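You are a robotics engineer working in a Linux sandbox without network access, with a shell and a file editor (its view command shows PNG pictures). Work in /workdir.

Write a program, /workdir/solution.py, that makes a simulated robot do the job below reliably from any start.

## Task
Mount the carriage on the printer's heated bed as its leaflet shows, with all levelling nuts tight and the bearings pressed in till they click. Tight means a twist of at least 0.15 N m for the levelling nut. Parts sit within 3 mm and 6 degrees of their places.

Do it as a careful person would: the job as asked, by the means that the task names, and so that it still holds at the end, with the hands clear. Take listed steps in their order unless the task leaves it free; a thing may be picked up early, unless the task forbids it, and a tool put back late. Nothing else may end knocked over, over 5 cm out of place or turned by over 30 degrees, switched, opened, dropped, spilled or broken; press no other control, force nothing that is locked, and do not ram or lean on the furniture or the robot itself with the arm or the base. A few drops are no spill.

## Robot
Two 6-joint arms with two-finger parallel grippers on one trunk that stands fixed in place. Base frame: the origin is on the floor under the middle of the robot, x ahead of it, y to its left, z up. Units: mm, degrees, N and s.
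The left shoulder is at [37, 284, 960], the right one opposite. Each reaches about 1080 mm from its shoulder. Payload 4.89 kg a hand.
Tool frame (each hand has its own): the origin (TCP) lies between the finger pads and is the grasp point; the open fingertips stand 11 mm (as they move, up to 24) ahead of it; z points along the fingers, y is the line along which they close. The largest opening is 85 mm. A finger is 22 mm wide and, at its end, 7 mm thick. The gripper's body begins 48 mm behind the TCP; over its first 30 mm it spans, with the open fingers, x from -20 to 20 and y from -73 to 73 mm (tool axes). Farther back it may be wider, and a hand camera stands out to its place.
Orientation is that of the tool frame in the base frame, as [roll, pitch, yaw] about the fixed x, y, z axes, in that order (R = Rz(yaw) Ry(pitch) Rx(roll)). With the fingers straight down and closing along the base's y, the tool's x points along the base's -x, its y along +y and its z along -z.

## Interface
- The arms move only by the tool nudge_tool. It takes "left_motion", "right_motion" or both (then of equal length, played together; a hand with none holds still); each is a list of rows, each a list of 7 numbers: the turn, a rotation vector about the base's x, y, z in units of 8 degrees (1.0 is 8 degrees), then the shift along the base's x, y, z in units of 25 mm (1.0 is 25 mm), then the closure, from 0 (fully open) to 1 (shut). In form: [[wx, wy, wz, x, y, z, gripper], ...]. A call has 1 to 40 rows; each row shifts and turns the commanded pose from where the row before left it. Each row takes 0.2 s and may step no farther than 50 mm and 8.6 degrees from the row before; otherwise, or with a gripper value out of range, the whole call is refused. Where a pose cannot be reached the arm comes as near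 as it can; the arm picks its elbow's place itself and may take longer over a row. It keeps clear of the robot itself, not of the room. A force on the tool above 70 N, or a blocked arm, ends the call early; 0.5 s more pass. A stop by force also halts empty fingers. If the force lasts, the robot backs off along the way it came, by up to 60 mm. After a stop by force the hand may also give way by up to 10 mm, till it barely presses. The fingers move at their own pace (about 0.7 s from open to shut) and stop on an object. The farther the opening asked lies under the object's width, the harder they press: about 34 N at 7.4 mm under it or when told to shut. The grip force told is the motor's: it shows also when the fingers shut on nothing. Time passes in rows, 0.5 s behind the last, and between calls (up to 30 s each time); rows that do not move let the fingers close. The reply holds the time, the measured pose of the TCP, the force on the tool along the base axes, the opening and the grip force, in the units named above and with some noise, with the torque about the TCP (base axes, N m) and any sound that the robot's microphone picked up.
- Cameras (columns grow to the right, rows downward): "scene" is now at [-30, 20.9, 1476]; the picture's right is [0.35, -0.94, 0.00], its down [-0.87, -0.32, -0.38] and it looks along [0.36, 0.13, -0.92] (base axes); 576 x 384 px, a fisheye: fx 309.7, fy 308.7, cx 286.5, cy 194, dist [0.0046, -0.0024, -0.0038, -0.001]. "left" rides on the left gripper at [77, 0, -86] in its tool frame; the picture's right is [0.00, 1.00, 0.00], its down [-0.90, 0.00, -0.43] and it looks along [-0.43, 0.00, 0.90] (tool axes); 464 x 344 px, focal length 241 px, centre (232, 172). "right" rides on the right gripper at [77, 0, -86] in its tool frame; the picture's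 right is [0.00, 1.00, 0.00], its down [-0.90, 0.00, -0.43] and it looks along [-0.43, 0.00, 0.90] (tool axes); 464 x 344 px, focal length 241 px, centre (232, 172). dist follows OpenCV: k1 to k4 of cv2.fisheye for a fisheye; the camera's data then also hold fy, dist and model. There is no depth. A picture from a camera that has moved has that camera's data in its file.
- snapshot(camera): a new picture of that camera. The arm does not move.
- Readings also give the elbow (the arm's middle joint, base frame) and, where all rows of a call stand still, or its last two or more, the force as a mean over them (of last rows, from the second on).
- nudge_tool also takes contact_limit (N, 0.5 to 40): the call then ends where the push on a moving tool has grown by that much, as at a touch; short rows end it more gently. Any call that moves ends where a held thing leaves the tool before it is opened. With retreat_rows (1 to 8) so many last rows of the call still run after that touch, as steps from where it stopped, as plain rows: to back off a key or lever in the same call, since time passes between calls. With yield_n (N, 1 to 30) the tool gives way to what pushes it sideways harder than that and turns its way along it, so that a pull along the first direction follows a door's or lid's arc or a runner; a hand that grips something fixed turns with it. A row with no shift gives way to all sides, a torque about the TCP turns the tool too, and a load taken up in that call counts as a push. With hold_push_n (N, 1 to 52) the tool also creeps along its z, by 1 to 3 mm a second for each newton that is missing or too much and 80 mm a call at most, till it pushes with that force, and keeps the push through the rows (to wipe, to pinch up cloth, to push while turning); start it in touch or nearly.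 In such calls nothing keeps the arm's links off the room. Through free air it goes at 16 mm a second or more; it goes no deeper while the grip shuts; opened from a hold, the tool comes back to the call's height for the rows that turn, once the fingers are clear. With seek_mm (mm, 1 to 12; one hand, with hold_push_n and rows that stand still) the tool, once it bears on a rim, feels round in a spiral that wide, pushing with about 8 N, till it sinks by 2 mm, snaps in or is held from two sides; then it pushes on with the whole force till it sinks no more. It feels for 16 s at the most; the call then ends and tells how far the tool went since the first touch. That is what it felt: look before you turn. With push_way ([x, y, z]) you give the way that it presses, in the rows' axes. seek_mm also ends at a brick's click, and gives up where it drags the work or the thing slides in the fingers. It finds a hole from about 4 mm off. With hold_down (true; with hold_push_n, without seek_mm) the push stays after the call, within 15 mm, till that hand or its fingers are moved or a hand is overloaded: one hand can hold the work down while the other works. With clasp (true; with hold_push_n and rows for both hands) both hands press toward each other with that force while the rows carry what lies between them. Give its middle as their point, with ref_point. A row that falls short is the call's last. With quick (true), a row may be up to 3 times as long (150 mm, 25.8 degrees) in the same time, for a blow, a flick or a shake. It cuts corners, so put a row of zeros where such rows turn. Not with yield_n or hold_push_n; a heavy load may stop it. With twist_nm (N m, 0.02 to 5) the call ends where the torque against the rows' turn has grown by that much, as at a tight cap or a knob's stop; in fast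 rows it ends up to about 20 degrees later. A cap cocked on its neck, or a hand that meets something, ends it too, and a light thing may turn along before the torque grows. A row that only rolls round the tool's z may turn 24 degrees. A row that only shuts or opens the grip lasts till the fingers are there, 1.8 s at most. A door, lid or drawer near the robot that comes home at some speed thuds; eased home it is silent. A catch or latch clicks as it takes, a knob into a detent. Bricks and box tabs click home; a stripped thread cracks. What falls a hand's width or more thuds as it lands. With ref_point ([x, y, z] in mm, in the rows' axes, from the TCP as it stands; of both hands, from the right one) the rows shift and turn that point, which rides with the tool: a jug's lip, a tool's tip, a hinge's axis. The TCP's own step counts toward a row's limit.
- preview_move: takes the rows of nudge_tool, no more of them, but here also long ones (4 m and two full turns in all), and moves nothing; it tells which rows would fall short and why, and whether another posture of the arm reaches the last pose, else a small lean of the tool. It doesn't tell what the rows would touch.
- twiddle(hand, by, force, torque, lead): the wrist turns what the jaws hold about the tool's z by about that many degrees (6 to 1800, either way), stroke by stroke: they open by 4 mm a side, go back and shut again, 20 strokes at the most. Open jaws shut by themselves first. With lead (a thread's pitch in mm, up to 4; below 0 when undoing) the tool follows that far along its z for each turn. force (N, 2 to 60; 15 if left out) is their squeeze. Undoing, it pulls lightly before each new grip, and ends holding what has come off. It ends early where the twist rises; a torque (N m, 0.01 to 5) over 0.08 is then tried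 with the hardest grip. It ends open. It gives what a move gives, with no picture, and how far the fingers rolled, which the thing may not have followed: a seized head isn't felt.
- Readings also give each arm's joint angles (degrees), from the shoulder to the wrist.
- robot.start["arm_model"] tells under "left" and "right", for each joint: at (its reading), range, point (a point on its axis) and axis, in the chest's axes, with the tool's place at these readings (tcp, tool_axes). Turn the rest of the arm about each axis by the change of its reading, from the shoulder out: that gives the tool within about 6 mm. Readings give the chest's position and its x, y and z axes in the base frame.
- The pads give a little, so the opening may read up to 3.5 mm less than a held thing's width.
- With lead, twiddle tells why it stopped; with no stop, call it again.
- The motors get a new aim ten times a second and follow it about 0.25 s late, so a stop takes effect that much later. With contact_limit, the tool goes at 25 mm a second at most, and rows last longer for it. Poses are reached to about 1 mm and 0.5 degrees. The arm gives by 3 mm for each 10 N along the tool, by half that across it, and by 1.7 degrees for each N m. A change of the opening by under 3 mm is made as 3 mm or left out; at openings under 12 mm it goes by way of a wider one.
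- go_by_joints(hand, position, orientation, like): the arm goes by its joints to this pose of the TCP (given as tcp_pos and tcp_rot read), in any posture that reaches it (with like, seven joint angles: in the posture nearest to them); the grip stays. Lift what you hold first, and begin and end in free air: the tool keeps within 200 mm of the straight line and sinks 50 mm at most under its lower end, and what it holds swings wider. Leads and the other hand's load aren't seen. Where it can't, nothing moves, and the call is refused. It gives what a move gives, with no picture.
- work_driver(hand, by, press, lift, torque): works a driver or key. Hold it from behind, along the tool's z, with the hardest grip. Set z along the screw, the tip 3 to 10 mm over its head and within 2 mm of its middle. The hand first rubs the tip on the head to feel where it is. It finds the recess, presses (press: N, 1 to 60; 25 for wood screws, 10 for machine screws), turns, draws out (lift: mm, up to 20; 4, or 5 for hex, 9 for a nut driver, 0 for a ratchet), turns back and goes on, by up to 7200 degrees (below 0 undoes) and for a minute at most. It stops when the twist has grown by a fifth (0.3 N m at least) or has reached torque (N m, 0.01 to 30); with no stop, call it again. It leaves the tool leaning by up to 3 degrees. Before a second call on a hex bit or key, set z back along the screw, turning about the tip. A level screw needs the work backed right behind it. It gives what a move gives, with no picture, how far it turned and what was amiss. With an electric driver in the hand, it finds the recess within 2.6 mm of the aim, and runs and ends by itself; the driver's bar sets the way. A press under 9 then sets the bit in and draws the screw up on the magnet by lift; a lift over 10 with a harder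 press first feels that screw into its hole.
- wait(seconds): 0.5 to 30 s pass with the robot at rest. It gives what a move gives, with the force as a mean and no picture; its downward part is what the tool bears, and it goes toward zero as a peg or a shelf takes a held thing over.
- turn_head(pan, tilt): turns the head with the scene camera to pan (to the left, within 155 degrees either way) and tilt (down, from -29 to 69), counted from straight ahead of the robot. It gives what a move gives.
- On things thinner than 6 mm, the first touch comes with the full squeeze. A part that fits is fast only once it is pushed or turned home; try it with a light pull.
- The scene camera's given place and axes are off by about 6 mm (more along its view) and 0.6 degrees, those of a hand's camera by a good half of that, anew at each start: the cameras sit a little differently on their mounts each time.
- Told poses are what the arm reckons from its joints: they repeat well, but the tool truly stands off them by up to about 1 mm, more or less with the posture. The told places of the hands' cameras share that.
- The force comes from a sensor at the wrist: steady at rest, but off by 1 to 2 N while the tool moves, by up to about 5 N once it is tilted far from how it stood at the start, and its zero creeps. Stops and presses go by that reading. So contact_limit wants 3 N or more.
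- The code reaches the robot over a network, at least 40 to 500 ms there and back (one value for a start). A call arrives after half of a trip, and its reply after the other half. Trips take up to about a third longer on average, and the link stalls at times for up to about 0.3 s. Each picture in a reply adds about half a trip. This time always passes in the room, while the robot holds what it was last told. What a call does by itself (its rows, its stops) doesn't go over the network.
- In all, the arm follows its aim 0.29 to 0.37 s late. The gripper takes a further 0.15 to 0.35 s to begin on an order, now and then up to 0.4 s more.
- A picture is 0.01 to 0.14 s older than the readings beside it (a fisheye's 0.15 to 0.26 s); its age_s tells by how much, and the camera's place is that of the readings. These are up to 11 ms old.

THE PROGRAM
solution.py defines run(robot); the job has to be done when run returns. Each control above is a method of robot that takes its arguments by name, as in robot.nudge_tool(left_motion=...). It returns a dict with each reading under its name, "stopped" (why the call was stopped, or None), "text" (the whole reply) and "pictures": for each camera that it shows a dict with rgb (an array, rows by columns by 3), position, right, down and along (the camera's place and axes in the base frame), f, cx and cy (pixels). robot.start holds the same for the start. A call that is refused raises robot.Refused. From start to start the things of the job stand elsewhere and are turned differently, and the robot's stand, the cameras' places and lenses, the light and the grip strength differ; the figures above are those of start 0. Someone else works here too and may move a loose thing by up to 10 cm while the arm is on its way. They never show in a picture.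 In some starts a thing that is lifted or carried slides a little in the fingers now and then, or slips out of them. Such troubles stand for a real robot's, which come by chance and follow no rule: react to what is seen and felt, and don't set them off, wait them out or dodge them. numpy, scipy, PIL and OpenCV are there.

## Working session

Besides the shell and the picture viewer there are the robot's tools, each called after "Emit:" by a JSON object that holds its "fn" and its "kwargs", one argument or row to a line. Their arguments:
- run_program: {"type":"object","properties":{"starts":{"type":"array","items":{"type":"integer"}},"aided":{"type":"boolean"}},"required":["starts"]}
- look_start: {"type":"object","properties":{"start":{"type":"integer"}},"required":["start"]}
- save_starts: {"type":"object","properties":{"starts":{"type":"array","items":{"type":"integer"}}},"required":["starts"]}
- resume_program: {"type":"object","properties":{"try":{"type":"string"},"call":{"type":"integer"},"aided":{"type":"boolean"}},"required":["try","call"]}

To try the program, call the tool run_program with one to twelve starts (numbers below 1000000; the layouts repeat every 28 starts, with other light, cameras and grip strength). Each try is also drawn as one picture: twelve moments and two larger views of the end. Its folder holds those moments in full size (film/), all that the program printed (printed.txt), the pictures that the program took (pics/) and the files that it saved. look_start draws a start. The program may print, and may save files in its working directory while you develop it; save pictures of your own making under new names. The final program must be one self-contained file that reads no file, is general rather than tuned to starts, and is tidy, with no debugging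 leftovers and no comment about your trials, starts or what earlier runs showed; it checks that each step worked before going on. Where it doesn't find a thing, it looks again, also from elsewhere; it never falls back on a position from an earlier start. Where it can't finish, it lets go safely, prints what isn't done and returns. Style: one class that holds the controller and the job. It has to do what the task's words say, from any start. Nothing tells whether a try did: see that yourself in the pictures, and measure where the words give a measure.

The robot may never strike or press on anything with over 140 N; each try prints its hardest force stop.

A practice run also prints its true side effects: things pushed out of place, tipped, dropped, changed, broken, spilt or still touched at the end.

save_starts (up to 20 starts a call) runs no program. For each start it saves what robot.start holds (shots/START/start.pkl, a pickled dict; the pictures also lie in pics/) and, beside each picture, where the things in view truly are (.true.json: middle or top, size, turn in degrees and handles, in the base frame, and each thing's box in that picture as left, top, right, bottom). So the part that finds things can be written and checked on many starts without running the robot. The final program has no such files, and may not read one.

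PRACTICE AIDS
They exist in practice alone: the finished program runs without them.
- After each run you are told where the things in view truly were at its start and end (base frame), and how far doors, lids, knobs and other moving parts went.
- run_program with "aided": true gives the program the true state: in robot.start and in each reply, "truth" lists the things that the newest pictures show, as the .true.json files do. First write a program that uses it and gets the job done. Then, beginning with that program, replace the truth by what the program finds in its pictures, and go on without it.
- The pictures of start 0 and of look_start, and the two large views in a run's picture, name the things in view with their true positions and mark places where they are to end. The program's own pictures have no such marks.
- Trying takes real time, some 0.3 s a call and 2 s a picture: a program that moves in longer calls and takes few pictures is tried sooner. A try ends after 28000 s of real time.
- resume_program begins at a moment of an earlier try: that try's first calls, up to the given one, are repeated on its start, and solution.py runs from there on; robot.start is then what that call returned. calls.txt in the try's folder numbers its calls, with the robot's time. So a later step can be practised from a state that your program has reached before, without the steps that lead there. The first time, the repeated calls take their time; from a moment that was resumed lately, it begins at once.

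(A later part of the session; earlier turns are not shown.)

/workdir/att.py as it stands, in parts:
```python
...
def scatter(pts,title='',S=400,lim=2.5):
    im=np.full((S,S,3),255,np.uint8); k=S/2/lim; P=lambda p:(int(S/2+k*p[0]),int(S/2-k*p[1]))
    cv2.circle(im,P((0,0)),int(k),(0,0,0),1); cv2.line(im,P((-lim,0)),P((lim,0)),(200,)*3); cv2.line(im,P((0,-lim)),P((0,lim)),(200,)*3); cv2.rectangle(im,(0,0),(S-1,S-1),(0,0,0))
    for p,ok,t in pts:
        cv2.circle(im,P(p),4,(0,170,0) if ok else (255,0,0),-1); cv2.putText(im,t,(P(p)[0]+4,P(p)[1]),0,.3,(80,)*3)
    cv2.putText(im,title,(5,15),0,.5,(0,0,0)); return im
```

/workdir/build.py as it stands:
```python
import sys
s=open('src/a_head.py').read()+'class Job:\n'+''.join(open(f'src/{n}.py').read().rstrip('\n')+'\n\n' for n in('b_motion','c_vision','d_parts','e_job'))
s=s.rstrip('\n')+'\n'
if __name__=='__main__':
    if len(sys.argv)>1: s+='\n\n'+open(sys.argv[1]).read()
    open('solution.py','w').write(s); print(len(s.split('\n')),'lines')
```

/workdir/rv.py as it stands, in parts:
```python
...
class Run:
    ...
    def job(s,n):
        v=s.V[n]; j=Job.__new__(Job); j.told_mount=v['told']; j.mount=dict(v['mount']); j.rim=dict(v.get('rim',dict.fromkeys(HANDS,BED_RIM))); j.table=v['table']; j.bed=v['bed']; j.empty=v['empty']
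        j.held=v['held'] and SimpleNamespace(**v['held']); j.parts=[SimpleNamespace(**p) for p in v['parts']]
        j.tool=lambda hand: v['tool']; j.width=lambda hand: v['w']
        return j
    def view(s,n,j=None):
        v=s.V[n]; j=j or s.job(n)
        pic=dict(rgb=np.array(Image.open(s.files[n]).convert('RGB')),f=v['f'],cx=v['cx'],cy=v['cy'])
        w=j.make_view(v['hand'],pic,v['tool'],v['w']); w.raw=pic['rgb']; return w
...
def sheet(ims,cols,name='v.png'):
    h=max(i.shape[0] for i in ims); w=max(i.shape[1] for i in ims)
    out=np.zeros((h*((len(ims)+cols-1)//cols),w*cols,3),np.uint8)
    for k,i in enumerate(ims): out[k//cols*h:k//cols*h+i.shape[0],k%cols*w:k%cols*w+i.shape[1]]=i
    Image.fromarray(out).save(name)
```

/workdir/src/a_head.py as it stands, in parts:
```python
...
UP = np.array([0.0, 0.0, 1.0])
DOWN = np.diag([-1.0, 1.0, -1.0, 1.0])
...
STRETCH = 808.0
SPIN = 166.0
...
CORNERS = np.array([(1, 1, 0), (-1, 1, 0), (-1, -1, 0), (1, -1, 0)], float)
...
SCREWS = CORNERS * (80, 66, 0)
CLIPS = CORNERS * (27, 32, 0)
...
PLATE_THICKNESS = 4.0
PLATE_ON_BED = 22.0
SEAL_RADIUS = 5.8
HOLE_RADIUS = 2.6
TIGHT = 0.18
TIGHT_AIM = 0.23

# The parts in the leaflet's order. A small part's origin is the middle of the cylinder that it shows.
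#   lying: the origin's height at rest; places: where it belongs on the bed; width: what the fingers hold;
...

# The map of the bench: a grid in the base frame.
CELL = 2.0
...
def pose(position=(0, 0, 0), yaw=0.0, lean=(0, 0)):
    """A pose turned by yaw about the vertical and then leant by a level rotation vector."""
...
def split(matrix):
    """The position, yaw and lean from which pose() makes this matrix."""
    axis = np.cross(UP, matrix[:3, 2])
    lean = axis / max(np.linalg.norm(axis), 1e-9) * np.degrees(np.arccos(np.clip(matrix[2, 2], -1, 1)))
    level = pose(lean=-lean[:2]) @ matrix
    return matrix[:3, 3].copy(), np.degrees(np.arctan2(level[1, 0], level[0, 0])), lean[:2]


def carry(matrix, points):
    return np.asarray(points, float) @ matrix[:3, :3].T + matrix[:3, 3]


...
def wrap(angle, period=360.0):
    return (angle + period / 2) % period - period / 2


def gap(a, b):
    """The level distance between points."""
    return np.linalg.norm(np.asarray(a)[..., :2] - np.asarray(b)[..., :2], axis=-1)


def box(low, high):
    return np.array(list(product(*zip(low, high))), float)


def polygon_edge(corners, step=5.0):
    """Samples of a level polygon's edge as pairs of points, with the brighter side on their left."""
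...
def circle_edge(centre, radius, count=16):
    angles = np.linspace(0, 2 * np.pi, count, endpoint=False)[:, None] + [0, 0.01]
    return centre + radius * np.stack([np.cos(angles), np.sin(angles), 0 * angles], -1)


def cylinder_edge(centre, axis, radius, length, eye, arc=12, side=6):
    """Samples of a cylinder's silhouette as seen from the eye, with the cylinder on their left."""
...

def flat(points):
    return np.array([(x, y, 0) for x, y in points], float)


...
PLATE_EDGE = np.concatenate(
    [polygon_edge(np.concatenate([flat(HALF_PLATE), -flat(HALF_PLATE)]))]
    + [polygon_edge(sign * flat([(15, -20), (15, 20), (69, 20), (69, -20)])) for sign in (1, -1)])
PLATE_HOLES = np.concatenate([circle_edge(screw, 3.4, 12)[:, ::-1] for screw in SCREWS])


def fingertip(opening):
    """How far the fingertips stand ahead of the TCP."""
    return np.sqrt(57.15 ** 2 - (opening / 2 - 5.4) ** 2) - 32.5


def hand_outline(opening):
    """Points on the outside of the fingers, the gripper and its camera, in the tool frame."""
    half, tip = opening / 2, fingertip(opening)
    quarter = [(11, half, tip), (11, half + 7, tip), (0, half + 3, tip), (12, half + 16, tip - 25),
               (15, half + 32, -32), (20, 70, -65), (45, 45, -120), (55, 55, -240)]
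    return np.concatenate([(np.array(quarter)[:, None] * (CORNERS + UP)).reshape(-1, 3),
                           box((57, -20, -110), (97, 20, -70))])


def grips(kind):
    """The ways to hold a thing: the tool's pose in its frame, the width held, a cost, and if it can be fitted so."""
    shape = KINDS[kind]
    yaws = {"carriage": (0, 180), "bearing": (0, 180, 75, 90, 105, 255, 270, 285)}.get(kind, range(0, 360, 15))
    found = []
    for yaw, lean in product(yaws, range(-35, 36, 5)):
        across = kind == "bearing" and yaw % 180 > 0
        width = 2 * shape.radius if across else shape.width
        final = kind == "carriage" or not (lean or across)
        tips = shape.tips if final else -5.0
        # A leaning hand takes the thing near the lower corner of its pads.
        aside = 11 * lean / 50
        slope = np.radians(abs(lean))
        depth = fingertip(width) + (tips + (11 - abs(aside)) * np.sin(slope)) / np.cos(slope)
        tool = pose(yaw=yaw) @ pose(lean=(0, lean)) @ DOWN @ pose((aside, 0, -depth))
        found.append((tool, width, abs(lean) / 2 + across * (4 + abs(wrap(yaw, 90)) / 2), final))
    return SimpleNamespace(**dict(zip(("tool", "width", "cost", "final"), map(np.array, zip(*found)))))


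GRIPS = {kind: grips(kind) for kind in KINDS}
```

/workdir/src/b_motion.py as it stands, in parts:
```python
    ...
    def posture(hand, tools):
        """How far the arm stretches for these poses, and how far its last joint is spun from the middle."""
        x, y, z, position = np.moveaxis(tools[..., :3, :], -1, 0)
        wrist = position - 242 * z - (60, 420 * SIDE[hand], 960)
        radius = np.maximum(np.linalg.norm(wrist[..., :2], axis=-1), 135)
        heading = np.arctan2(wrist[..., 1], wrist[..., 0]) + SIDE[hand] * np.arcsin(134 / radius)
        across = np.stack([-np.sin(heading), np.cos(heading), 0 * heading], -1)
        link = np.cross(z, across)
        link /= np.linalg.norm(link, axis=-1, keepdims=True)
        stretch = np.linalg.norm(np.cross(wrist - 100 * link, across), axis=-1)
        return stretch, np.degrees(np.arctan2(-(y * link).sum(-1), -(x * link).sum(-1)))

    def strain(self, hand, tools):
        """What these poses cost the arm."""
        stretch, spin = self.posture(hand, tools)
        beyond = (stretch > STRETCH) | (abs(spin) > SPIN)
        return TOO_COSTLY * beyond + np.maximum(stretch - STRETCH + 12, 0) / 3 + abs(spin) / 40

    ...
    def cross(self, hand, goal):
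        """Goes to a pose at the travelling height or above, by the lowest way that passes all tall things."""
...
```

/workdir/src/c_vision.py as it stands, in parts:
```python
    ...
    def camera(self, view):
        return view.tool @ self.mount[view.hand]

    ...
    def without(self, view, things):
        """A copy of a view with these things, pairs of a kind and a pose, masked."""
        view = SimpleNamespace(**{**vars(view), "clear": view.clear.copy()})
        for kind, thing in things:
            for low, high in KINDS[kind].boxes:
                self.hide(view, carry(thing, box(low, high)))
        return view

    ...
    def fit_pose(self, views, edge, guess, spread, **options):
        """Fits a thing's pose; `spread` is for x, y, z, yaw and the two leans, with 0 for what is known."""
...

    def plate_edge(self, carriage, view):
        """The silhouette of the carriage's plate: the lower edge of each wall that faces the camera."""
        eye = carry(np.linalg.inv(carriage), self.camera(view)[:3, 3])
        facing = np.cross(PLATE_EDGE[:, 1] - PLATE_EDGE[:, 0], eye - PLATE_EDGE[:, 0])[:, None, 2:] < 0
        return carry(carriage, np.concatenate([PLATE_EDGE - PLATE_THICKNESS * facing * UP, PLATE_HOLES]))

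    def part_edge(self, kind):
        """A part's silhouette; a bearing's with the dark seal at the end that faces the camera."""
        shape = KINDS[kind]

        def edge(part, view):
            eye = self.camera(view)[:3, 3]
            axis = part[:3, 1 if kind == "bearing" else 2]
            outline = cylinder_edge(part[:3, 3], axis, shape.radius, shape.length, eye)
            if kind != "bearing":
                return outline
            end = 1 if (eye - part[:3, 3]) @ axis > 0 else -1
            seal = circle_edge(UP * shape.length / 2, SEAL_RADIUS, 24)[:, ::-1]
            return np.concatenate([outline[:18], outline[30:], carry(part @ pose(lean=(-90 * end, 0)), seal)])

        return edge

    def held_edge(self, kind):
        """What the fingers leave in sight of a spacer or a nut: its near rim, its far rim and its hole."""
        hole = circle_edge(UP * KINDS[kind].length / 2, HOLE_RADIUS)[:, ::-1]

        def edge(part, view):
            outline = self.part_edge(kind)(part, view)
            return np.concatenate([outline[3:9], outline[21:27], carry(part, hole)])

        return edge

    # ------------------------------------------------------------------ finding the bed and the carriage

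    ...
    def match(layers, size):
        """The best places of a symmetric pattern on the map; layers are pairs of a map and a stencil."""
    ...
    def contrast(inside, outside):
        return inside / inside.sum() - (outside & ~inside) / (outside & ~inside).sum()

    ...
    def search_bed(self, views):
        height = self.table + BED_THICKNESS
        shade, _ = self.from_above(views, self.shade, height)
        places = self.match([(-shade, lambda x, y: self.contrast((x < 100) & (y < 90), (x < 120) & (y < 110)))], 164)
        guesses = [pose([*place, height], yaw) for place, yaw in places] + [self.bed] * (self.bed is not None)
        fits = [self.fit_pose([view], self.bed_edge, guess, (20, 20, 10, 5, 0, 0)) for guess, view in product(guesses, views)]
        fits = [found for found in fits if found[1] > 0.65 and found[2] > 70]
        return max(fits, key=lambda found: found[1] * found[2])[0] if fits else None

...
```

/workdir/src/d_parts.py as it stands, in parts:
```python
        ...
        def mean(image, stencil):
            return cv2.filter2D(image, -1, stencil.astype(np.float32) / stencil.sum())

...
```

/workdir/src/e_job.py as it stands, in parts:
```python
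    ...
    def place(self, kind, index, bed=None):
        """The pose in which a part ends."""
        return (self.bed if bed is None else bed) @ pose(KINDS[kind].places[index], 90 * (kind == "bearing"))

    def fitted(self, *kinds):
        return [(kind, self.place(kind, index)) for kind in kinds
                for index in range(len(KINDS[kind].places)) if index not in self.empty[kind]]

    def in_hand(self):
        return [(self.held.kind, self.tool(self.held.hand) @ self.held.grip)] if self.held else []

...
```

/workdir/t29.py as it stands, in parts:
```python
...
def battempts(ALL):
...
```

```bash
cd /workdir && cat t28.py t29.py t30.py t31.py; ls runs | tail -20; ls runs/026_start93 | head; du -sh runs
```

```text
from rv import *
ALL=['026_start%d'%s for s in (84,85,86,87,88,89,90,91,92,94)]
def rect(c,h,nx,ny):
    C=c+CORNERS*h; out=[]
    for k,(a,b) in enumerate(zip(C,np.roll(C,-1,0))):
        n=(nx,ny)[k%2]
        out+=[(a+t*(b-a),a+(t+.01)*(b-a)) for t in (np.arange(n)+.5)/n]
    return np.array(out)
D0=np.array([27,32,14,1.5,11,3,9.2,1.4,11,11.])
def clips(d):
    cx,cy,sx,st,sl,sh,ly,lt,ll,lh=d; E=[];W=[]
    for c in CORNERS*(cx,cy,0):
        for s in(1,-1):
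            e=rect(c+(s*sx,0,sh),(st,sl,0),1,4); E.append(e); W+=[sh]*len(e)
            e=rect(c+(0,s*ly,lh),(ll,lt,0),4,1); E.append(e); W+=[lh]*len(e)
    return np.concatenate(E),np.array(W)
def edge(j,c,g,v,d):
    eye=carry(np.linalg.inv(g),j.camera(v)[:3,3])
    E,W=clips(d); E0,_=clips(D0)
    f=np.cross(E0[:,1]-E0[:,0],eye-E0[:,0])[:,2]<0
    E=(E-(W*f)[:,None,None]*UP)[:,::-1]
    f=np.cross(PLATE_EDGE[:,1]-PLATE_EDGE[:,0],eye-PLATE_EDGE[:,0])[:,2]<0
    return carry(c,np.concatenate([E,PLATE_EDGE[~f]]))
if __name__=='__main__':
  res=[];ims=[]
  for name in ALL:
    R=Run(name)
    ns=[n for n in R.tagged('aim') if R.V[n]['held']['kind']=='bearing'][:1]+[n for n in R.tagged('confirm') if not R.V[n]['empty']['carriage']][:1]
    for n in ns:
        j=R.job(n); v=j.without(R.view(n),j.fitted('nut','bearing')+j.in_hand()); g=j.place('carriage',0)
        c,sh,h=j.fit_pose([v],j.plate_edge,g,(20,20,2,5,0,0),reaches=(14,8,4,2,2)); p,y,l=split(c)
        x,sh2,h2=j.fit([v],lambda x,w:edge(j,pose(p+x[:3],y+x[3]),g,w,D0+x[4:]),(5,5,2,2,.5,.5,1,1,1,1,1,1,1,2),reaches=(3,2,2,2),channel='steel')
        res.append(D0+x[4:]); print(name[-2:],n,x[:4],D0+x[4:],'%.2f %.2f'%(sh,sh2))
        if name[-2:] in('92','84') and R.V[n]['held']: ims.append(draw(j,v,[edge(j,pose(p+x[:3],y+x[3]),g,v,D0+x[4:])],sc=6,crop=(90,130,320,230)))
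  print(np.median(res,0)); sheet(ims,1)
from rv import *
from att import scatter
import re
ALL=['026_start%d'%s for s in (84,85,86,87,88,89,90,91,92,94)]
def truth(V,name): return [t for t in V['truth'] if t['name']==name]
def battempts(ALL):
    out=[]
    for name in ALL:
        R=Run(name); n=None
        for l in open(R.dir+'/dev.txt'):
            m=re.match(r'\d+ LOOK (\d+) aim',l)
            if m: n=int(m[1])
            if 'feel<put_on' in l and R.V[n]['held']['kind']=='bearing':
                p,r=[np.array(eval(x)) for x in re.findall(r'\[([-\d., ]+)\]',l)[:2]]
                T=pose(p); T[:3,:3]=Rotation.from_euler('xyz',r,degrees=True).as_matrix()
                out.append((R,n,T,p[2]-R.V[n]['table']-(R.V[n]['tool']@R.V[n]['held']['grip'])[2,3]*-1*0-R.V[n]['held']['grip'][2,3]-34.2))
    return out
if __name__=='__main__':
  pts=[]
  for R,n,T,h in battempts(ALL):
    V=R.V[n]; t=truth(V,'bed carriage')[0]; tb=max(truth(V,'linear bearing'),key=lambda t:t['centre'][2])
    b=carry(T@np.linalg.inv(V['tool']),tb['centre']); C=carry(pose(t['centre'],t['yaw']),CLIPS); c=C[gap(C,b).argmin()]
    d=(b-c)[:2]@T[:2,:2]; print(R.dir[-2:],n,d,'h %.1f'%h,'true z %.1f'%b[2],'yaw',wrap(tb['yaw']-t['yaw']+split(T@DOWN)[1]-split(V['tool']@DOWN)[1],180).round(1),tb['tilt'])
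    pts.append((d,h<1.8,'%.1f'%h))
  sheet([scatter(pts,S=800,lim=3.5)],1)
from rv import *
ims=[]
for name,kind,t0 in (('026_start93','silicone spacer',415),('026_start95','levelling nut',630)):
    R=Run(name); ns=[n for n in R.tagged('inspect') if R.V[n]['time']>t0]
    pick=ns[:4]+ns[8:10] if '93' in name else ns[:2]+R.tagged('inspect')[-20:-18]+R.tagged('inspect')[:2]
    for n in pick:
        V=R.V[n]; j=R.job(n); v=R.view(n)
        T=[t for t in V['truth'] if t['name'] in('silicone spacer','levelling nut')]
        t=min(T,key=lambda t:gap(t['centre'],V['tool'][:3,3])-1000*(t['tilt']>20)*(t['name']==kind)); 
        u=j.project(v,np.array(t['centre'],float)).astype(int); u=np.clip(u,45,(419,299)); print(n,{k:t[k] for k in t if k not in('box',)})
        ims.append(draw(j,v,sc=3,crop=(u[0]-45,u[1]-45,u[0]+45,u[1]+45)))
sheet(ims,6)
from rv import *
for name in ['026_start%d'%s for s in range(84,96)]+['019_start%d'%s for s in (56,57,61,64,72,76)]:
    R=Run(name); j=R.job(5); views=[R.view(n,j) for n in range(6)]; height=745
    t=[t for V in R.V[:6] for t in V['truth'] if t['name']=='heated bed'][0]
    shade,_=j.from_above(views,j.shade,height); out=[]
    for cap in (9,0.1,0,-0.1):
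        places=j.match([(-np.minimum(shade,cap), lambda x, y: j.contrast((x < 100) & (y < 90), (x < 120) & (y < 110)))], 164)
        k=min(range(4),key=lambda k:gap(places[k][0],t['centre'])+2*abs(wrap(places[k][1]-t['yaw'],180)))
        out.append('%d:%4.0f/%3.0f'%(k,gap(places[k][0],t['centre']),wrap(places[k][1]-t['yaw'],180)))
    print(name[-2:],*out)
019_start72
019_start76
020_start64
021_start64
022_start64
023_start64
024_start64
025_start64
026_start84
026_start85
026_start86
026_start87
026_start88
026_start89
026_start90
026_start91
026_start92
026_start93
026_start94
026_start95
calls.txt
dev.txt
film
film.png
pics
printed.txt
solution.py
views.pkl
914M	runs
```

```bash
cd /workdir && python3 t30.py | cut -c1-200 && cat runs/026_start93/printed.txt | cut -c1-300 | head -30; cat runs/026_start95/printed.txt | cut -c1-300 | head -20
```

```text
46 {'name': 'silicone spacer', 'centre': [689.0, 175.0, 747.0], 'size': [16.0, 16.0, 18.0], 'yaw': 60.0, 'tilt': 90, 'foot_top_z': [737.0, 758.0]}
47 {'name': 'silicone spacer', 'centre': [689.0, 175.0, 747.0], 'size': [16.0, 16.0, 18.0], 'yaw': 60.0, 'tilt': 90, 'foot_top_z': [737.0, 758.0]}
56 {'name': 'silicone spacer', 'centre': [690.0, 177.0, 747.0], 'size': [16.0, 16.0, 18.0], 'yaw': 75.0, 'tilt': 90, 'foot_top_z': [737.0, 758.0]}
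57 {'name': 'silicone spacer', 'centre': [690.0, 177.0, 747.0], 'size': [16.0, 16.0, 18.0], 'yaw': 75.0, 'tilt': 90, 'foot_top_z': [737.0, 758.0]}
77 {'name': 'silicone spacer', 'centre': [661.0, 235.0, 747.0], 'size': [16.0, 16.0, 18.0], 'yaw': 75.0, 'tilt': 90, 'foot_top_z': [737.0, 758.0]}
78 {'name': 'silicone spacer', 'centre': [661.0, 235.0, 747.0], 'size': [16.0, 16.0, 18.0], 'yaw': 75.0, 'tilt': 90, 'foot_top_z': [737.0, 758.0]}
50 {'name': 'levelling nut', 'centre': [738.0, -12.0, 747.0], 'size': [34.0, 34.0, 14.0], 'yaw': -84.0, 'tilt': 180, 'foot_top_z': [740.0, 754.0]}
51 {'name': 'levelling nut', 'centre': [738.0, -12.0, 747.0], 'size': [34.0, 34.0, 14.0], 'yaw': -84.0, 'tilt': 180, 'foot_top_z': [740.0, 754.0]}
42 {'name': 'levelling nut', 'centre': [862.0, 29.0, 774.0], 'size': [34.0, 34.0, 14.0], 'yaw': 144.0, 'tilt': 0, 'foot_top_z': [767.0, 781.0]}
43 {'name': 'levelling nut', 'centre': [774.0, -41.0, 747.0], 'size': [34.0, 34.0, 14.0], 'yaw': -173.0, 'tilt': 0, 'foot_top_z': [740.0, 754.0]}
12 {'name': 'silicone spacer', 'centre': [684.0, 285.0, 749.0], 'size': [16.0, 16.0, 18.0], 'yaw': -31.0, 'tilt': 0, 'foot_top_z': [740.0, 758.0]}
13 {'name': 'silicone spacer', 'centre': [627.0, 253.0, 749.0], 'size': [16.0, 16.0, 18.0], 'yaw': 115.0, 'tilt': 0, 'foot_top_z': [740.0, 758.0]}
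Looking again: the fingers did not meet the bed
Looking again: the fingers did not meet the bed
t307 Looking again: stopped in row 4 (left hand): the held thing left the tool; the commanded pose is now the measured one
t500 Looking again: the spacer does not go onto its place
t664 Looking again: the spacer does not go onto its place
t736 Looking again: the spacer slid in the fingers
While setting the part down: stopped in row 2 (left hand): the held thing left the tool; the commanded pose is now the measured one
t869 Looking again: the spacer does not go onto its place
t995 Looking again: the spacer does not go onto its place
t1120 Looking again: the spacer does not go onto its place
t1244 Looking again: the spacer does not go onto its place
t1315 Looking again: the spacer slid in the fingers
t1388  ~~~~~~~~~~~~~~~^^^^^^
  File "solution.py", line 1054, in check_hold
    raise RuntimeError(f"the {held.kind} slid in the fingers")
RuntimeError: the spacer slid in the fingers

During handling of the above exception, another exception occurred:

Traceback (most recent call last):
  File "solution.py", line 1342, in run
    try: j.work()
         ~~~~~~^^
  File "solution.py", line 1256, in work
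    self.step()
    ~~~~~~~~~^^
  File "solution.py", line 1338, in step
    if s.n > MOST: raise KeyError(str(e))
                   ^^^^^^^^^^^^^^^^^^^^^^
KeyError: 'the spacer slid in the fingers'
t610 Looking again: stopped in row 4 (left hand): the held thing left the tool; the commanded pose is now the measured one
t659 Looking again: the nut slid in the fingers
t718 Looking again: the nut slid in the fingers
t777 Looking again: the nut slid in the fingers
t836 Looking again: the nut slid in the fingers
t895 Looking again: the nut slid in the fingers
t954 Looking again: the nut slid in the fingers
t1014 Looking again: the nut slid in the fingers
t1074 Looking again: the nut slid in the fingers
t1133 w)
    ~~~~~~~~~~~~~~~^^^^^^
  File "solution.py", line 1054, in check_hold
    raise RuntimeError(f"the {held.kind} slid in the fingers")
RuntimeError: the nut slid in the fingers

During handling of the above exception, another exception occurred:

Traceback (most recent call last):
  File "solution.py", line 1342, in run
    try: j.work()
```

View /workdir/v.png

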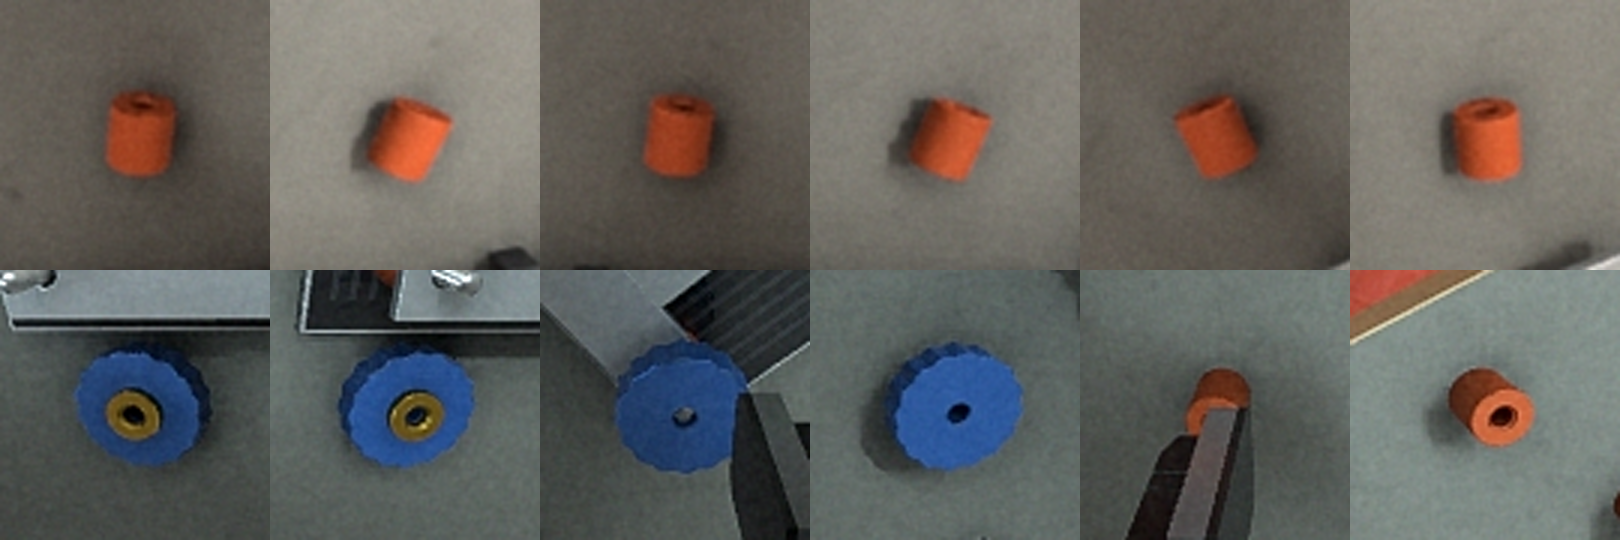

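```bash
cd /workdir && cp -r src src_026 && python3 - <<'EOF'
import re
def sub(f, a, b, n=1):
    s=open(f).read(); assert s.count(a)>=1, (f,a); assert n!=1 or s.count(a)==1,(f,a,s.count(a)); open(f,'w').write(s.replace(a,b))
A='src/a_head.py'; B='src/b_motion.py'; C='src/c_vision.py'; D='src/d_parts.py'; E='src/e_job.py'
s=open(A).read()
i=s.index("# The parts in the leaflet's order."); j=s.index("# The map of the bench")
s=s[:i]+'''# The parts in the leaflet's order. A small part's origin is the middle of the cylinder that it shows. Its pose
# is level; its axis is tilted from the pose's z about the pose's x.
#   rests: the origin's height for each tilt in which it can lie, the smallest being the one that it is fitted in;
#   marks: the radius and height of the dark circle at each end; channel: the colour in which it stands out;
#   places: where it belongs on the bed; width: what the fingers hold; tips: the fingertips' height from the origin;
#   entry: how far above its place it may first meet something; slack: how far above its place it may stop when
#   it goes on rightly; boxes: what it hides in a picture.
KINDS = {
    "spacer": SimpleNamespace(
        radius=8.0, length=18.0, rests={0: 9.0, 90: 7.5}, marks=((2.6, 9), (2.6, -9)), channel="red",
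        places=SCREWS + 9 * UP, width=16.0, tips=-5.0, entry=34.0, slack=2.0, boxes=[((-9, -9, -9), (9, 9, 10))]),
    "carriage": SimpleNamespace(
        rests={0: 16.0}, places=[PLATE_ON_BED * UP], width=14.0, tips=3.0, entry=17.0, slack=2.5,
        boxes=[((67, -78, -5), (93, 78, 1)), ((-93, -78, -5), (-67, 78, 1)), ((-69, 18, -5), (69, 46, 1)),
               ((-69, -46, -5), (69, -18, 1)), ((-44, -44, 0), (44, 44, 18))]),
    "nut": SimpleNamespace(
        radius=16.6, length=10.0, rests={0: 9.0, 90: 16.6, 180: 5.0}, marks=((2.6, 5), (7.0, -9)), channel="blue",
        places=SCREWS + (PLATE_ON_BED + 9) * UP, width=34.0, tips=-4.5, entry=12.0, slack=7.5,
        boxes=[((-18, -18, -9), (18, 18, 10))]),
    "bearing": SimpleNamespace(
        radius=7.5, length=24.0, rests={90: 7.5, 180: 12.0}, marks=((5.8, 12), (5.8, -12)), channel="steel",
        places=CLIPS + (PLATE_ON_BED + 7.2) * UP, width=24.0, tips=-2.5, entry=12.0, slack=1.8,
        boxes=[((-8, -13, -8), (8, 13, 8))]),
}
RIGHT_TILT = {kind: min(shape.rests) for kind, shape in KINDS.items()}

'''+s[j:]
s=s.replace("SEAL_RADIUS = 5.8\nHOLE_RADIUS = 2.6\n","")
s=s.replace('''PLATE_HOLES = np.concatenate([circle_edge(screw, 3.4, 12)[:, ::-1] for screw in SCREWS])
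''','''PLATE_HOLES = np.concatenate([circle_edge(screw, 3.4, 12)[:, ::-1] for screw in SCREWS])
CLIP_WALLS = [((14.05, 0, 2.9), (1.4, 10.7, 0)), ((0, 9.5, 11), (10, 1.25, 0))]
CLIP_EDGE = np.concatenate([polygon_edge(clip + np.multiply(top, (sign, sign, 1)) + CORNERS * half, 4)
                            for clip, sign, (top, half) in product(CLIPS, (1, -1), CLIP_WALLS)])
''')
s=s.replace('''def flat(points):''','''def facing(samples, eye):
    """Which samples of a level outline have a wall under them that faces the eye."""
    return np.cross(samples[:, 1] - samples[:, 0], eye - samples[:, 0])[:, 2] < 0


def flat(points):''')
i=s.index("def hand_outline")
s=s[:i]+'''def hand_outline(opening):
    """Points on the outside of the fingers, the gripper, its camera and the wrist, in the tool frame."""
    half, tip = opening / 2, fingertip(opening)
    quarter = [(11, half, tip), (11, half + 7, tip), (0, half + 3, tip), (12, half + 16, tip - 25),
               (15, half + 32, -32), (20, 70, -65), (20, 12, -50), (38, 15, -90), (45, 45, -120), (55, 55, -240),
               (70, 70, -290)]
    return np.concatenate([(np.array(quarter)[:, None] * (CORNERS + UP)).reshape(-1, 3),
                           box((57, -20, -110), (97, 20, -70))])


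def plain_grips(kind, tilt):
    """Grips from above, upright or leaning; the upright ones may serve to fit the part."""
    shape, fallen = KINDS[kind], tilt != RIGHT_TILT[kind]
    if tilt == 90:
        yaws = (90, 270) if fallen else (0, 180, 75, 90, 105, 255, 270, 285)
    else:
        yaws = range(0, 360, 180 if kind == "carriage" else 15)
    for yaw, lean in product(yaws, range(-35, 36, 5)):
        askew = tilt == 90 and yaw % 180 > 0
        width = 2 * shape.radius if askew or fallen else shape.width
        direct = kind == "carriage" or not (lean or askew or fallen)
        tips = shape.tips if direct else max(-5.0, 2.5 - shape.rests[tilt])
        # A leaning hand takes the thing near the lower corner of its pads.
        aside = 11 * lean / 50
        slope = np.radians(abs(lean))
        depth = fingertip(width) + (tips + (11 - abs(aside)) * np.sin(slope)) / np.cos(slope)
        tool = pose(yaw=yaw) @ pose(lean=(0, lean)) @ DOWN @ pose((aside, 0, -depth))
        yield tool, np.linalg.inv(tool), tilt, width, abs(lean) / 2 + askew * (4 + abs(wrap(yaw, 90)) / 2), direct


def turning_grips(kind, tilt):
    """Grips across a fallen part that turn it by a quarter: the hand takes it leaning one way and sets it down
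    leaning the other way, each time with a corner of its fingertips just over the bench."""
    if tilt == RIGHT_TILT[kind]:
        return
    rests, width = KINDS[kind].rests, 2 * KINDS[kind].radius
    yaws = range(0, 360, 15 if tilt == 180 else 180 if kind == "spacer" else 360)
    for yaw, (side, lean) in product(yaws, ((90, 35), (-90, 55))):
        slope = np.radians(lean)
        tips = (0, rests[tilt - 90] - 11 * np.cos(slope), 1.5 - rests[tilt] + 11 * np.sin(slope))
        tool = pose(tips, side, (lean, 0)) @ DOWN @ pose((0, 0, -fingertip(width)))
        yield pose(yaw=yaw) @ tool, np.linalg.inv(tool) @ pose(lean=(90, 0)), tilt - 90, width, 0.0, True


def grips(kind, tilt):
    """The ways to hold a part: the tool's pose in its frame, its pose in the tool's frame and its tilt once it is
    set down, the width held, a cost, and whether the grip serves directly to fit it or to turn it."""
    columns = map(np.array, zip(*plain_grips(kind, tilt), *turning_grips(kind, tilt)))
    return SimpleNamespace(**dict(zip(("tool", "grip", "tilt", "width", "cost", "direct"), columns)))


GRIPS = {(kind, tilt): grips(kind, tilt) for kind, shape in KINDS.items() for tilt in shape.rests}


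'''
open(A,'w').write(s)

sub(B,'''        """How far the arm stretches for these poses, and how far its last joint is spun from the middle."""''',
'''        """For these poses: how far the arm stretches, how far its last joint is spun, how high its wrist is."""''')
sub(B,'''        return stretch, np.degrees(np.arctan2(-(y * link).sum(-1), -(x * link).sum(-1)))
''','''        spin = np.degrees(np.arctan2(-(y * link).sum(-1), -(x * link).sum(-1)))
        return stretch, spin, 960 + wrist[..., 2] - 100 * np.maximum(link[..., 2], 0)
''')
sub(B,'''        stretch, spin = self.posture(hand, tools)
        beyond = (stretch > STRETCH) | (abs(spin) > SPIN)
''','''        stretch, spin, wrist = self.posture(hand, tools)
        beyond = (stretch > STRETCH) | (abs(spin) > SPIN) | (wrist < self.table + 115)
''')

s=open(C).read()
i=s.index("    def plate_edge"); j=s.index("    # ------------------------------------------------------------------ finding the bed")
s=s[:i]+'''    def plate_edge(self, carriage, view):
        """The silhouette of the carriage's plate: the lower edge of each wall that faces the camera."""
        eye = carry(np.linalg.inv(carriage), self.camera(view)[:3, 3])
        silhouette = PLATE_EDGE - PLATE_THICKNESS * facing(PLATE_EDGE, eye)[:, None, None] * UP
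        return carry(carriage, np.concatenate([silhouette, PLATE_HOLES]))

    def carriage_edge(self, guess):
        """What a close view shows in any light: the clips' silhouettes and the plate's far edges."""
        def edge(carriage, view):
            eye = carry(np.linalg.inv(guess), self.camera(view)[:3, 3])
            clips = CLIP_EDGE - CLIP_EDGE * facing(CLIP_EDGE, eye)[:, None, None] * UP
            return carry(carriage, np.concatenate([PLATE_EDGE[~facing(PLATE_EDGE, eye)], clips[:, ::-1]]))

        return edge

    def part_edge(self, kind, tilt, held=False):
        """A small part's silhouette, or what of it the fingers leave in sight, and the mark on its near end."""
        shape = KINDS[kind]

        def edge(part, view):
            body = part @ pose(lean=(tilt, 0))
            eye = carry(np.linalg.inv(body), self.camera(view)[:3, 3])
            outline = cylinder_edge(np.zeros(3), UP, shape.radius, shape.length, eye)
            radius, height = shape.marks[int(eye[2] < 0)]
            mark = circle_edge(UP * height, radius, 24 if kind == "bearing" else 12)[:, ::1 if eye[2] < 0 else -1]
            # A bearing's end is too dark to stand out from the bench.
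            pieces = np.r_[3:9, 21:27] if held else np.r_[0:18, 30:36] if kind == "bearing" else np.r_[0:36]
            return carry(body, np.concatenate([outline[pieces], mark]))

        return edge

'''+s[j:]
s=s.replace('''        places = self.match([(-shade, lambda x, y: self.contrast((x < 100) & (y < 90), (x < 120) & (y < 110)))], 164)
''','''        dark = -np.minimum(shade, 0.1)
        places = self.match([(dark, lambda x, y: self.contrast((x < 100) & (y < 90), (x < 120) & (y < 110)))], 164)
''').replace('''        fits = [found for found in fits if found[1] > 0.65 and found[2] > 70]
''','''        fits = [found for found in fits if found[1] > 0.65 and found[2] > 70 and abs(found[0][2, 3] - height) < 20]
''')
open(C,'w').write(s)
EOF
cat > t32.py <<'EOF'
from rv import *
ALL=['026_start%d'%s for s in range(84,96)]
res={}
for name in ALL:
    R=Run(name); out=[]
    for n,V in enumerate(R.V):
        t=[t for t in V['truth'] if t['name']=='bed carriage']
        if not t: continue
        t=t[0]; j=R.job(n); tag=V['tag']
        if tag.startswith('aim') and j.held.kind=='bearing':
            k='aim'; vs=[j.without(R.view(n),j.fitted('nut','bearing')+j.in_hand())]; g=j.place('carriage',0); sp=(20,20,0,5,0,0)
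        elif tag.startswith('aim') and j.held.kind=='carriage':
            k='held'; vs=[R.view(n)]; g=V['tool']@j.held.grip; sp=(5,1,3,1,1,4)
        elif tag.startswith('confirm') and not j.empty['carriage']:
            k='conf'; vs=[R.view(n)]; g=j.place('carriage',0); sp=(20,20,3,5,2,2)
        elif tag.startswith('inspect') and not j.empty['spacer'] and j.empty['carriage'] and R.V[n+1]['tag'].startswith('inspect') and R.V[n+2]['tag'].startswith('aim'):
            k='insp'; vs=[R.view(n),R.view(n+1)]; g=[p for p in j.parts if p.kind=='carriage'][0].pose; sp=(20,20,5,5,3,3)
        else: continue
        row=[]
        for e,ch in ((j.plate_edge,'grey'),(j.carriage_edge(g),'steel'),(j.carriage_edge(g),'grey')):
            c,sh,h=j.fit_pose(vs,e,g,sp,reaches=(14,8,4,2,2),channel=ch); p,y,l=split(c)
            d=(p-t['centre']); d[:2]=d[:2]@V['tool'][:2,:2]
            row.append([*d,wrap(y-t['yaw'],180),np.linalg.norm(l),sh,h])
        res.setdefault(k,[]).append((name[-2:],n,row))
for k,L in res.items():
    A=np.array([r[2] for r in L]); print(k,len(L))
    for m in range(3): print('  ',m,'mean',A[:,m].mean(0),'sd',A[:,m].std(0),'min',A[:,m,-2:].min(0))
    if k=='aim':
        for r in L:
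            if abs(np.array(r[2][0][:2])-r[2][1][:2]).max()>0.5 or r[2][1][5]<0.6: print('    ',r[0],r[1],np.array(r[2][0]),np.array(r[2][1]))
EOF
python3 t32.py
```

```text
insp 11
   0 mean [ -0.04   0.27  -8.35  -0.03   0.2    0.77 346.34] sd [ 0.58  0.51  0.45  0.39  0.08  0.05 22.08] min [  0.63 284.13]
   1 mean [ -0.06   0.3   -8.29  -0.02   0.15   0.73 408.35] sd [ 0.62  0.52  0.51  0.39  0.08  0.07 38.62] min [  0.53 298.71]
   2 mean [ -0.09   0.29  -8.52  -0.03   0.18   0.73 403.48] sd [ 0.59  0.52  0.45  0.39  0.1   0.07 39.  ] min [  0.51 287.47]
held 11
   0 mean [  0.05  -0.02  -8.17   0.14   0.39   0.81 119.83] sd [0.6  0.42 0.55 0.3  0.21 0.04 6.62] min [  0.74 111.  ]
   1 mean [  0.05  -0.15  -8.08   0.16   0.51   0.76 134.62] sd [0.6  0.44 0.61 0.3  0.22 0.05 8.09] min [  0.7  122.03]
   2 mean [  0.02  -0.13  -8.25   0.16   0.46   0.71 126.51] sd [0.61 0.43 0.59 0.31 0.18 0.05 8.18] min [  0.65 117.04]
conf 11
   0 mean [  0.19  -0.1   -7.67   0.02   0.65   0.84 144.21] sd [0.59 0.5  0.96 0.31 0.62 0.03 4.29] min [  0.79 137.79]
   1 mean [  0.24  -0.18  -7.92   0.02   0.22   0.85 180.25] sd [ 0.54  0.46  0.53  0.32  0.08  0.04 10.03] min [  0.77 163.81]
   2 mean [  0.14  -0.11  -8.36   0.03   0.12   0.83 174.6 ] sd [0.57 0.48 0.44 0.31 0.08 0.03 6.91] min [  0.76 164.42]
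aim 76
   0 mean [-0.34  0.24 -7.8  -0.24  0.    0.7  75.57] sd [ 0.92  0.67  0.3   0.41  0.    0.09 25.05] min [ 0.47 42.  ]
   1 mean [  0.24   0.12  -7.8   -0.21   0.     0.76 103.21] sd [ 0.89  0.57  0.3   0.34  0.    0.05 34.49] min [ 0.59 53.06]
   2 mean [  0.33   0.11  -7.8   -0.2    0.     0.75 101.85] sd [ 0.63  0.58  0.3   0.3   0.    0.05 32.98] min [ 0.57 58.46]
     84 71 [ 0.32  0.83 -7.59 -0.57  0.    0.76 71.75] [ 4.67  0.62 -7.59  0.4   0.    0.59 86.7 ]
     84 72 [-0.56  0.58 -7.59 -0.22  0.    0.68 67.  ] [  0.54   0.24  -7.59   0.12   0.     0.77 112.96]
     84 73 [-0.43  0.59 -7.59 -0.69  0.    0.75 73.  ] [  0.38   0.33  -7.59   0.06   0.     0.75 110.05]
     84 74 [-0.39  0.83 -7.59  0.26  0.    0.63 65.  ] [  0.27   0.59  -7.59   0.17   0.     0.73 111.45]
     84 77 [-0.21  0.2  -7.59 -0.51  0.    0.67 62.  ] [ 0.78  0.15 -7.59 -0.46  0.    0.8  84.48]
     84 78 [ 0.08  0.36 -7.59 -0.67  0.    0.71 65.  ] [ 0.85  0.36 -7.59 -0.3   0.    0.79 83.  ]
     84 79 [-0.49  0.19 -7.59 -0.45  0.    0.59 54.  ] [ 0.76  0.23 -7.59 -0.5   0.    0.8  84.  ]
     84 80 [ 0.44  0.22 -7.59 -0.58  0.    0.66 60.  ] [ 1.02  0.38 -7.59 -0.28  0.    0.8  86.  ]
     84 85 [-1.79  0.92 -7.59 -0.06  0.    0.63 64.  ] [-0.96  0.85 -7.59 -0.22  0.    0.75 97.87]
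     86 65 [ 0.26  1.77 -8.29  0.14  0.    0.76 71.07] [  0.88   1.56  -8.29   0.25   0.     0.76 109.87]
     86 71 [-1.35 -1.81 -8.29  0.11  0.    0.67 55.  ] [-0.06 -1.67 -8.29  0.03  0.    0.82 69.  ]
     89 86 [-1.4  -0.51 -7.69  0.3   0.    0.64 55.  ] [-0.76 -0.4  -7.69 -0.49  0.    0.77 77.48]
     89 97 [-0.58 -0.41 -7.69 -0.43  0.    0.61 54.  ] [ 0.84 -0.29 -7.69 -0.37  0.    0.82 73.  ]
     90 65 [-0.39  0.34 -7.99 -0.41  0.    0.71 68.56] [  0.49  -0.32  -7.99   0.12   0.     0.7  103.81]
     90 68 [ 0.45 -0.16 -7.99 -1.14  0.    0.66 54.65] [ 1.15 -0.18 -7.99 -0.63  0.    0.8  65.  ]
     90 73 [ 0.14  0.34 -7.99 -0.78  0.    0.67 55.  ] [ 0.8   0.27 -7.99 -0.65  0.    0.84 73.  ]
     91 60 [ 0.77  0.62 -7.89 -0.77  0.    0.61 62.  ] [  0.92  -0.09  -7.89  -0.7    0.     0.73 108.83]
     91 61 [ 0.8   0.3  -7.89 -0.87  0.    0.76 74.  ] [  0.73  -0.35  -7.89  -0.75   0.     0.76 112.81]
     91 62 [ 0.61  0.73 -7.89 -0.77  0.    0.68 67.  ] [  1.09   0.19  -7.89  -0.48   0.     0.74 108.36]
     91 65 [-1.26  0.05 -7.89 -0.78  0.    0.68 63.  ] [ 0.06  0.02 -7.89 -0.88  0.    0.83 91.  ]
     91 73 [  0.37   1.48  -7.89  -0.65   0.     0.69 100.  ] [ 0.08  0.86 -7.89 -0.67  0.    0.67 86.55]
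     91 74 [  0.14   1.7   -7.89  -0.73   0.     0.8  114.  ] [-0.04  1.01 -7.89 -0.57  0.    0.69 86.16]
     91 75 [  0.41   1.62  -7.89  -0.67   0.     0.78 113.  ] [ 0.22  0.96 -7.89 -0.7   0.    0.69 84.3 ]
     92 62 [-0.19  0.55 -7.99  0.49  0.    0.7  69.64] [  0.8    0.25  -7.99   0.23   0.     0.72 106.27]
     92 63 [-0.54  0.43 -7.99  0.59  0.    0.68 65.  ] [  0.96   0.02  -7.99   0.16   0.     0.72 106.11]
     92 64 [ 0.08  0.29 -7.99 -0.77  0.    0.66 65.13] [  0.84  -0.05  -7.99   0.02   0.     0.73 109.09]
     92 77 [-0.17 -0.53 -7.99 -1.15  0.    0.69 64.  ] [ 0.96 -0.34 -7.99 -0.91  0.    0.76 81.01]
     92 80 [-2.33  0.27 -7.99  0.08  0.    0.53 50.  ] [ -0.69  -0.3   -7.99  -0.04   0.     0.83 100.79]
     92 89 [-2.31  0.45 -7.99  0.13  0.    0.47 42.  ] [-0.59  0.01 -7.99  0.3   0.    0.79 95.33]
     92 98 [-2.2   0.18 -7.99 -0.03  0.    0.49 46.  ] [ -0.82  -0.2   -7.99   0.02   0.     0.83 105.81]
     92 107 [-2.38  0.28 -7.99  0.11  0.    0.53 50.  ] [-0.67 -0.31 -7.99  0.    0.    0.76 95.49]
     92 116 [-2.    0.27 -7.99  0.38  0.    0.47 45.01] [-0.75 -0.29 -7.99 -0.11  0.    0.78 98.95]
     92 125 [-2.45  0.24 -7.99 -0.18  0.    0.48 45.  ] [ 3.24 -0.09 -7.99  0.23  0.    0.64 86.03]
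     92 134 [-2.41 -0.16 -7.99  0.44  0.    0.54 50.  ] [-0.89 -0.37 -7.99  0.09  0.    0.76 95.54]
     92 143 [-2.42  0.39 -7.99 -0.06  0.    0.51 46.  ] [-0.64 -0.01 -7.99  0.2   0.    0.77 93.56]
     94 66 [-1.33 -0.31 -7.49 -1.62  0.    0.74 68.  ] [-0.49 -0.27 -7.49 -1.16  0.    0.8  81.12]
     94 71 [-1.29 -0.14 -7.49 -0.35  0.    0.68 55.  ] [-0.75 -0.25 -7.49 -0.26  0.    0.81 61.  ]
```

```bash
cd /workdir && cat > t33.py <<'EOF'
from rv import *
from att import scatter
from t29 import battempts, ALL
def locate(j,vs,g,sp,ch):
    c=j.fit_pose(vs,j.plate_edge,g,sp,reaches=(14,8,4,2))[0]
    fits=[j.fit_pose(vs,j.carriage_edge(c),c@pose(s),sp,reaches=(4,3,2,2),channel=ch) for s in [(0,0,0),*2*CORNERS]]
    return max(fits,key=lambda f:f[2])
ims=[]
for ch in ('steel','grey'):
  pts=[]; E=[]
  for R,n,T,h in battempts(ALL):
    V=R.V[n]; j=R.job(n); v=j.without(R.view(n),j.fitted('nut','bearing')+j.in_hand()); g=j.place('carriage',0)
    c,sh,hits=locate(j,[v],g,(20,20,0,5,0,0),ch)
    t=[t for t in V['truth'] if t['name']=='bed carriage'][0]
    E.append([*((c[:2,3]-t['centre'][:2])@V['tool'][:2,:2]),sh,hits])
    b=(T@V['held']['grip'])[:3,3]; C=carry(c,CLIPS); d=(b-C[gap(C,b).argmin()])[:2]@T[:2,:2]
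    pts.append((d,h<1.8,'%.1f'%h))
  E=np.array(E); print(ch,E.mean(0),E.std(0),E.min(0),E.max(0))
  ims.append(scatter(pts,S=700,lim=3))
sheet(ims,2)
EOF
python3 t33.py; cat att.py | head -20
```

```text
steel [  0.22   0.15   0.77 105.6 ] [ 0.61  0.59  0.05 36.5 ] [-1.22 -1.67  0.66 53.97] [  1.52   2.02   0.86 229.04]
grey [  0.44   0.15   0.76 103.65] [ 0.58  0.6   0.06 34.99] [-0.86 -1.62  0.56 62.22] [  1.66   2.07   0.87 227.42]
from rv import *
import re
def attempts(names):
    out=[]
    for name in names:
        R=Run(name); R.recal(); n=None
        for l in open(R.dir+'/dev.txt'):
            m=re.match(r'\d+ LOOK (\d+) put_on',l)
            if m: n=int(m[1])
            if 'feel<put_on' in l and n is not None:
                a=re.findall(r'\[([-\d., ]+)\]',l); p,r=[np.array(eval(x)) for x in a[:2]]
                T=pose(p); T[:3,:3]=Rotation.from_euler('xyz',r,degrees=True).as_matrix()
                k=R.V[n]['held']['kind']
                ok=p[2]<{'spacer':790,'nut':802,'carriage':803,'bearing':798}[k]
                out.append((R,n,k,T,ok)); n=None
    return out
ALL=['019_start%d'%s for s in (56,57,61,64,72,76)]
def scatter(pts,title='',S=400,lim=2.5):
    im=np.full((S,S,3),255,np.uint8); k=S/2/lim; P=lambda p:(int(S/2+k*p[0]),int(S/2-k*p[1]))
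    cv2.circle(im,P((0,0)),int(k),(0,0,0),1); cv2.line(im,P((-lim,0)),P((lim,0)),(200,)*3); cv2.line(im,P((0,-lim)),P((0,lim)),(200,)*3); cv2.rectangle(im,(0,0),(S-1,S-1),(0,0,0))
```

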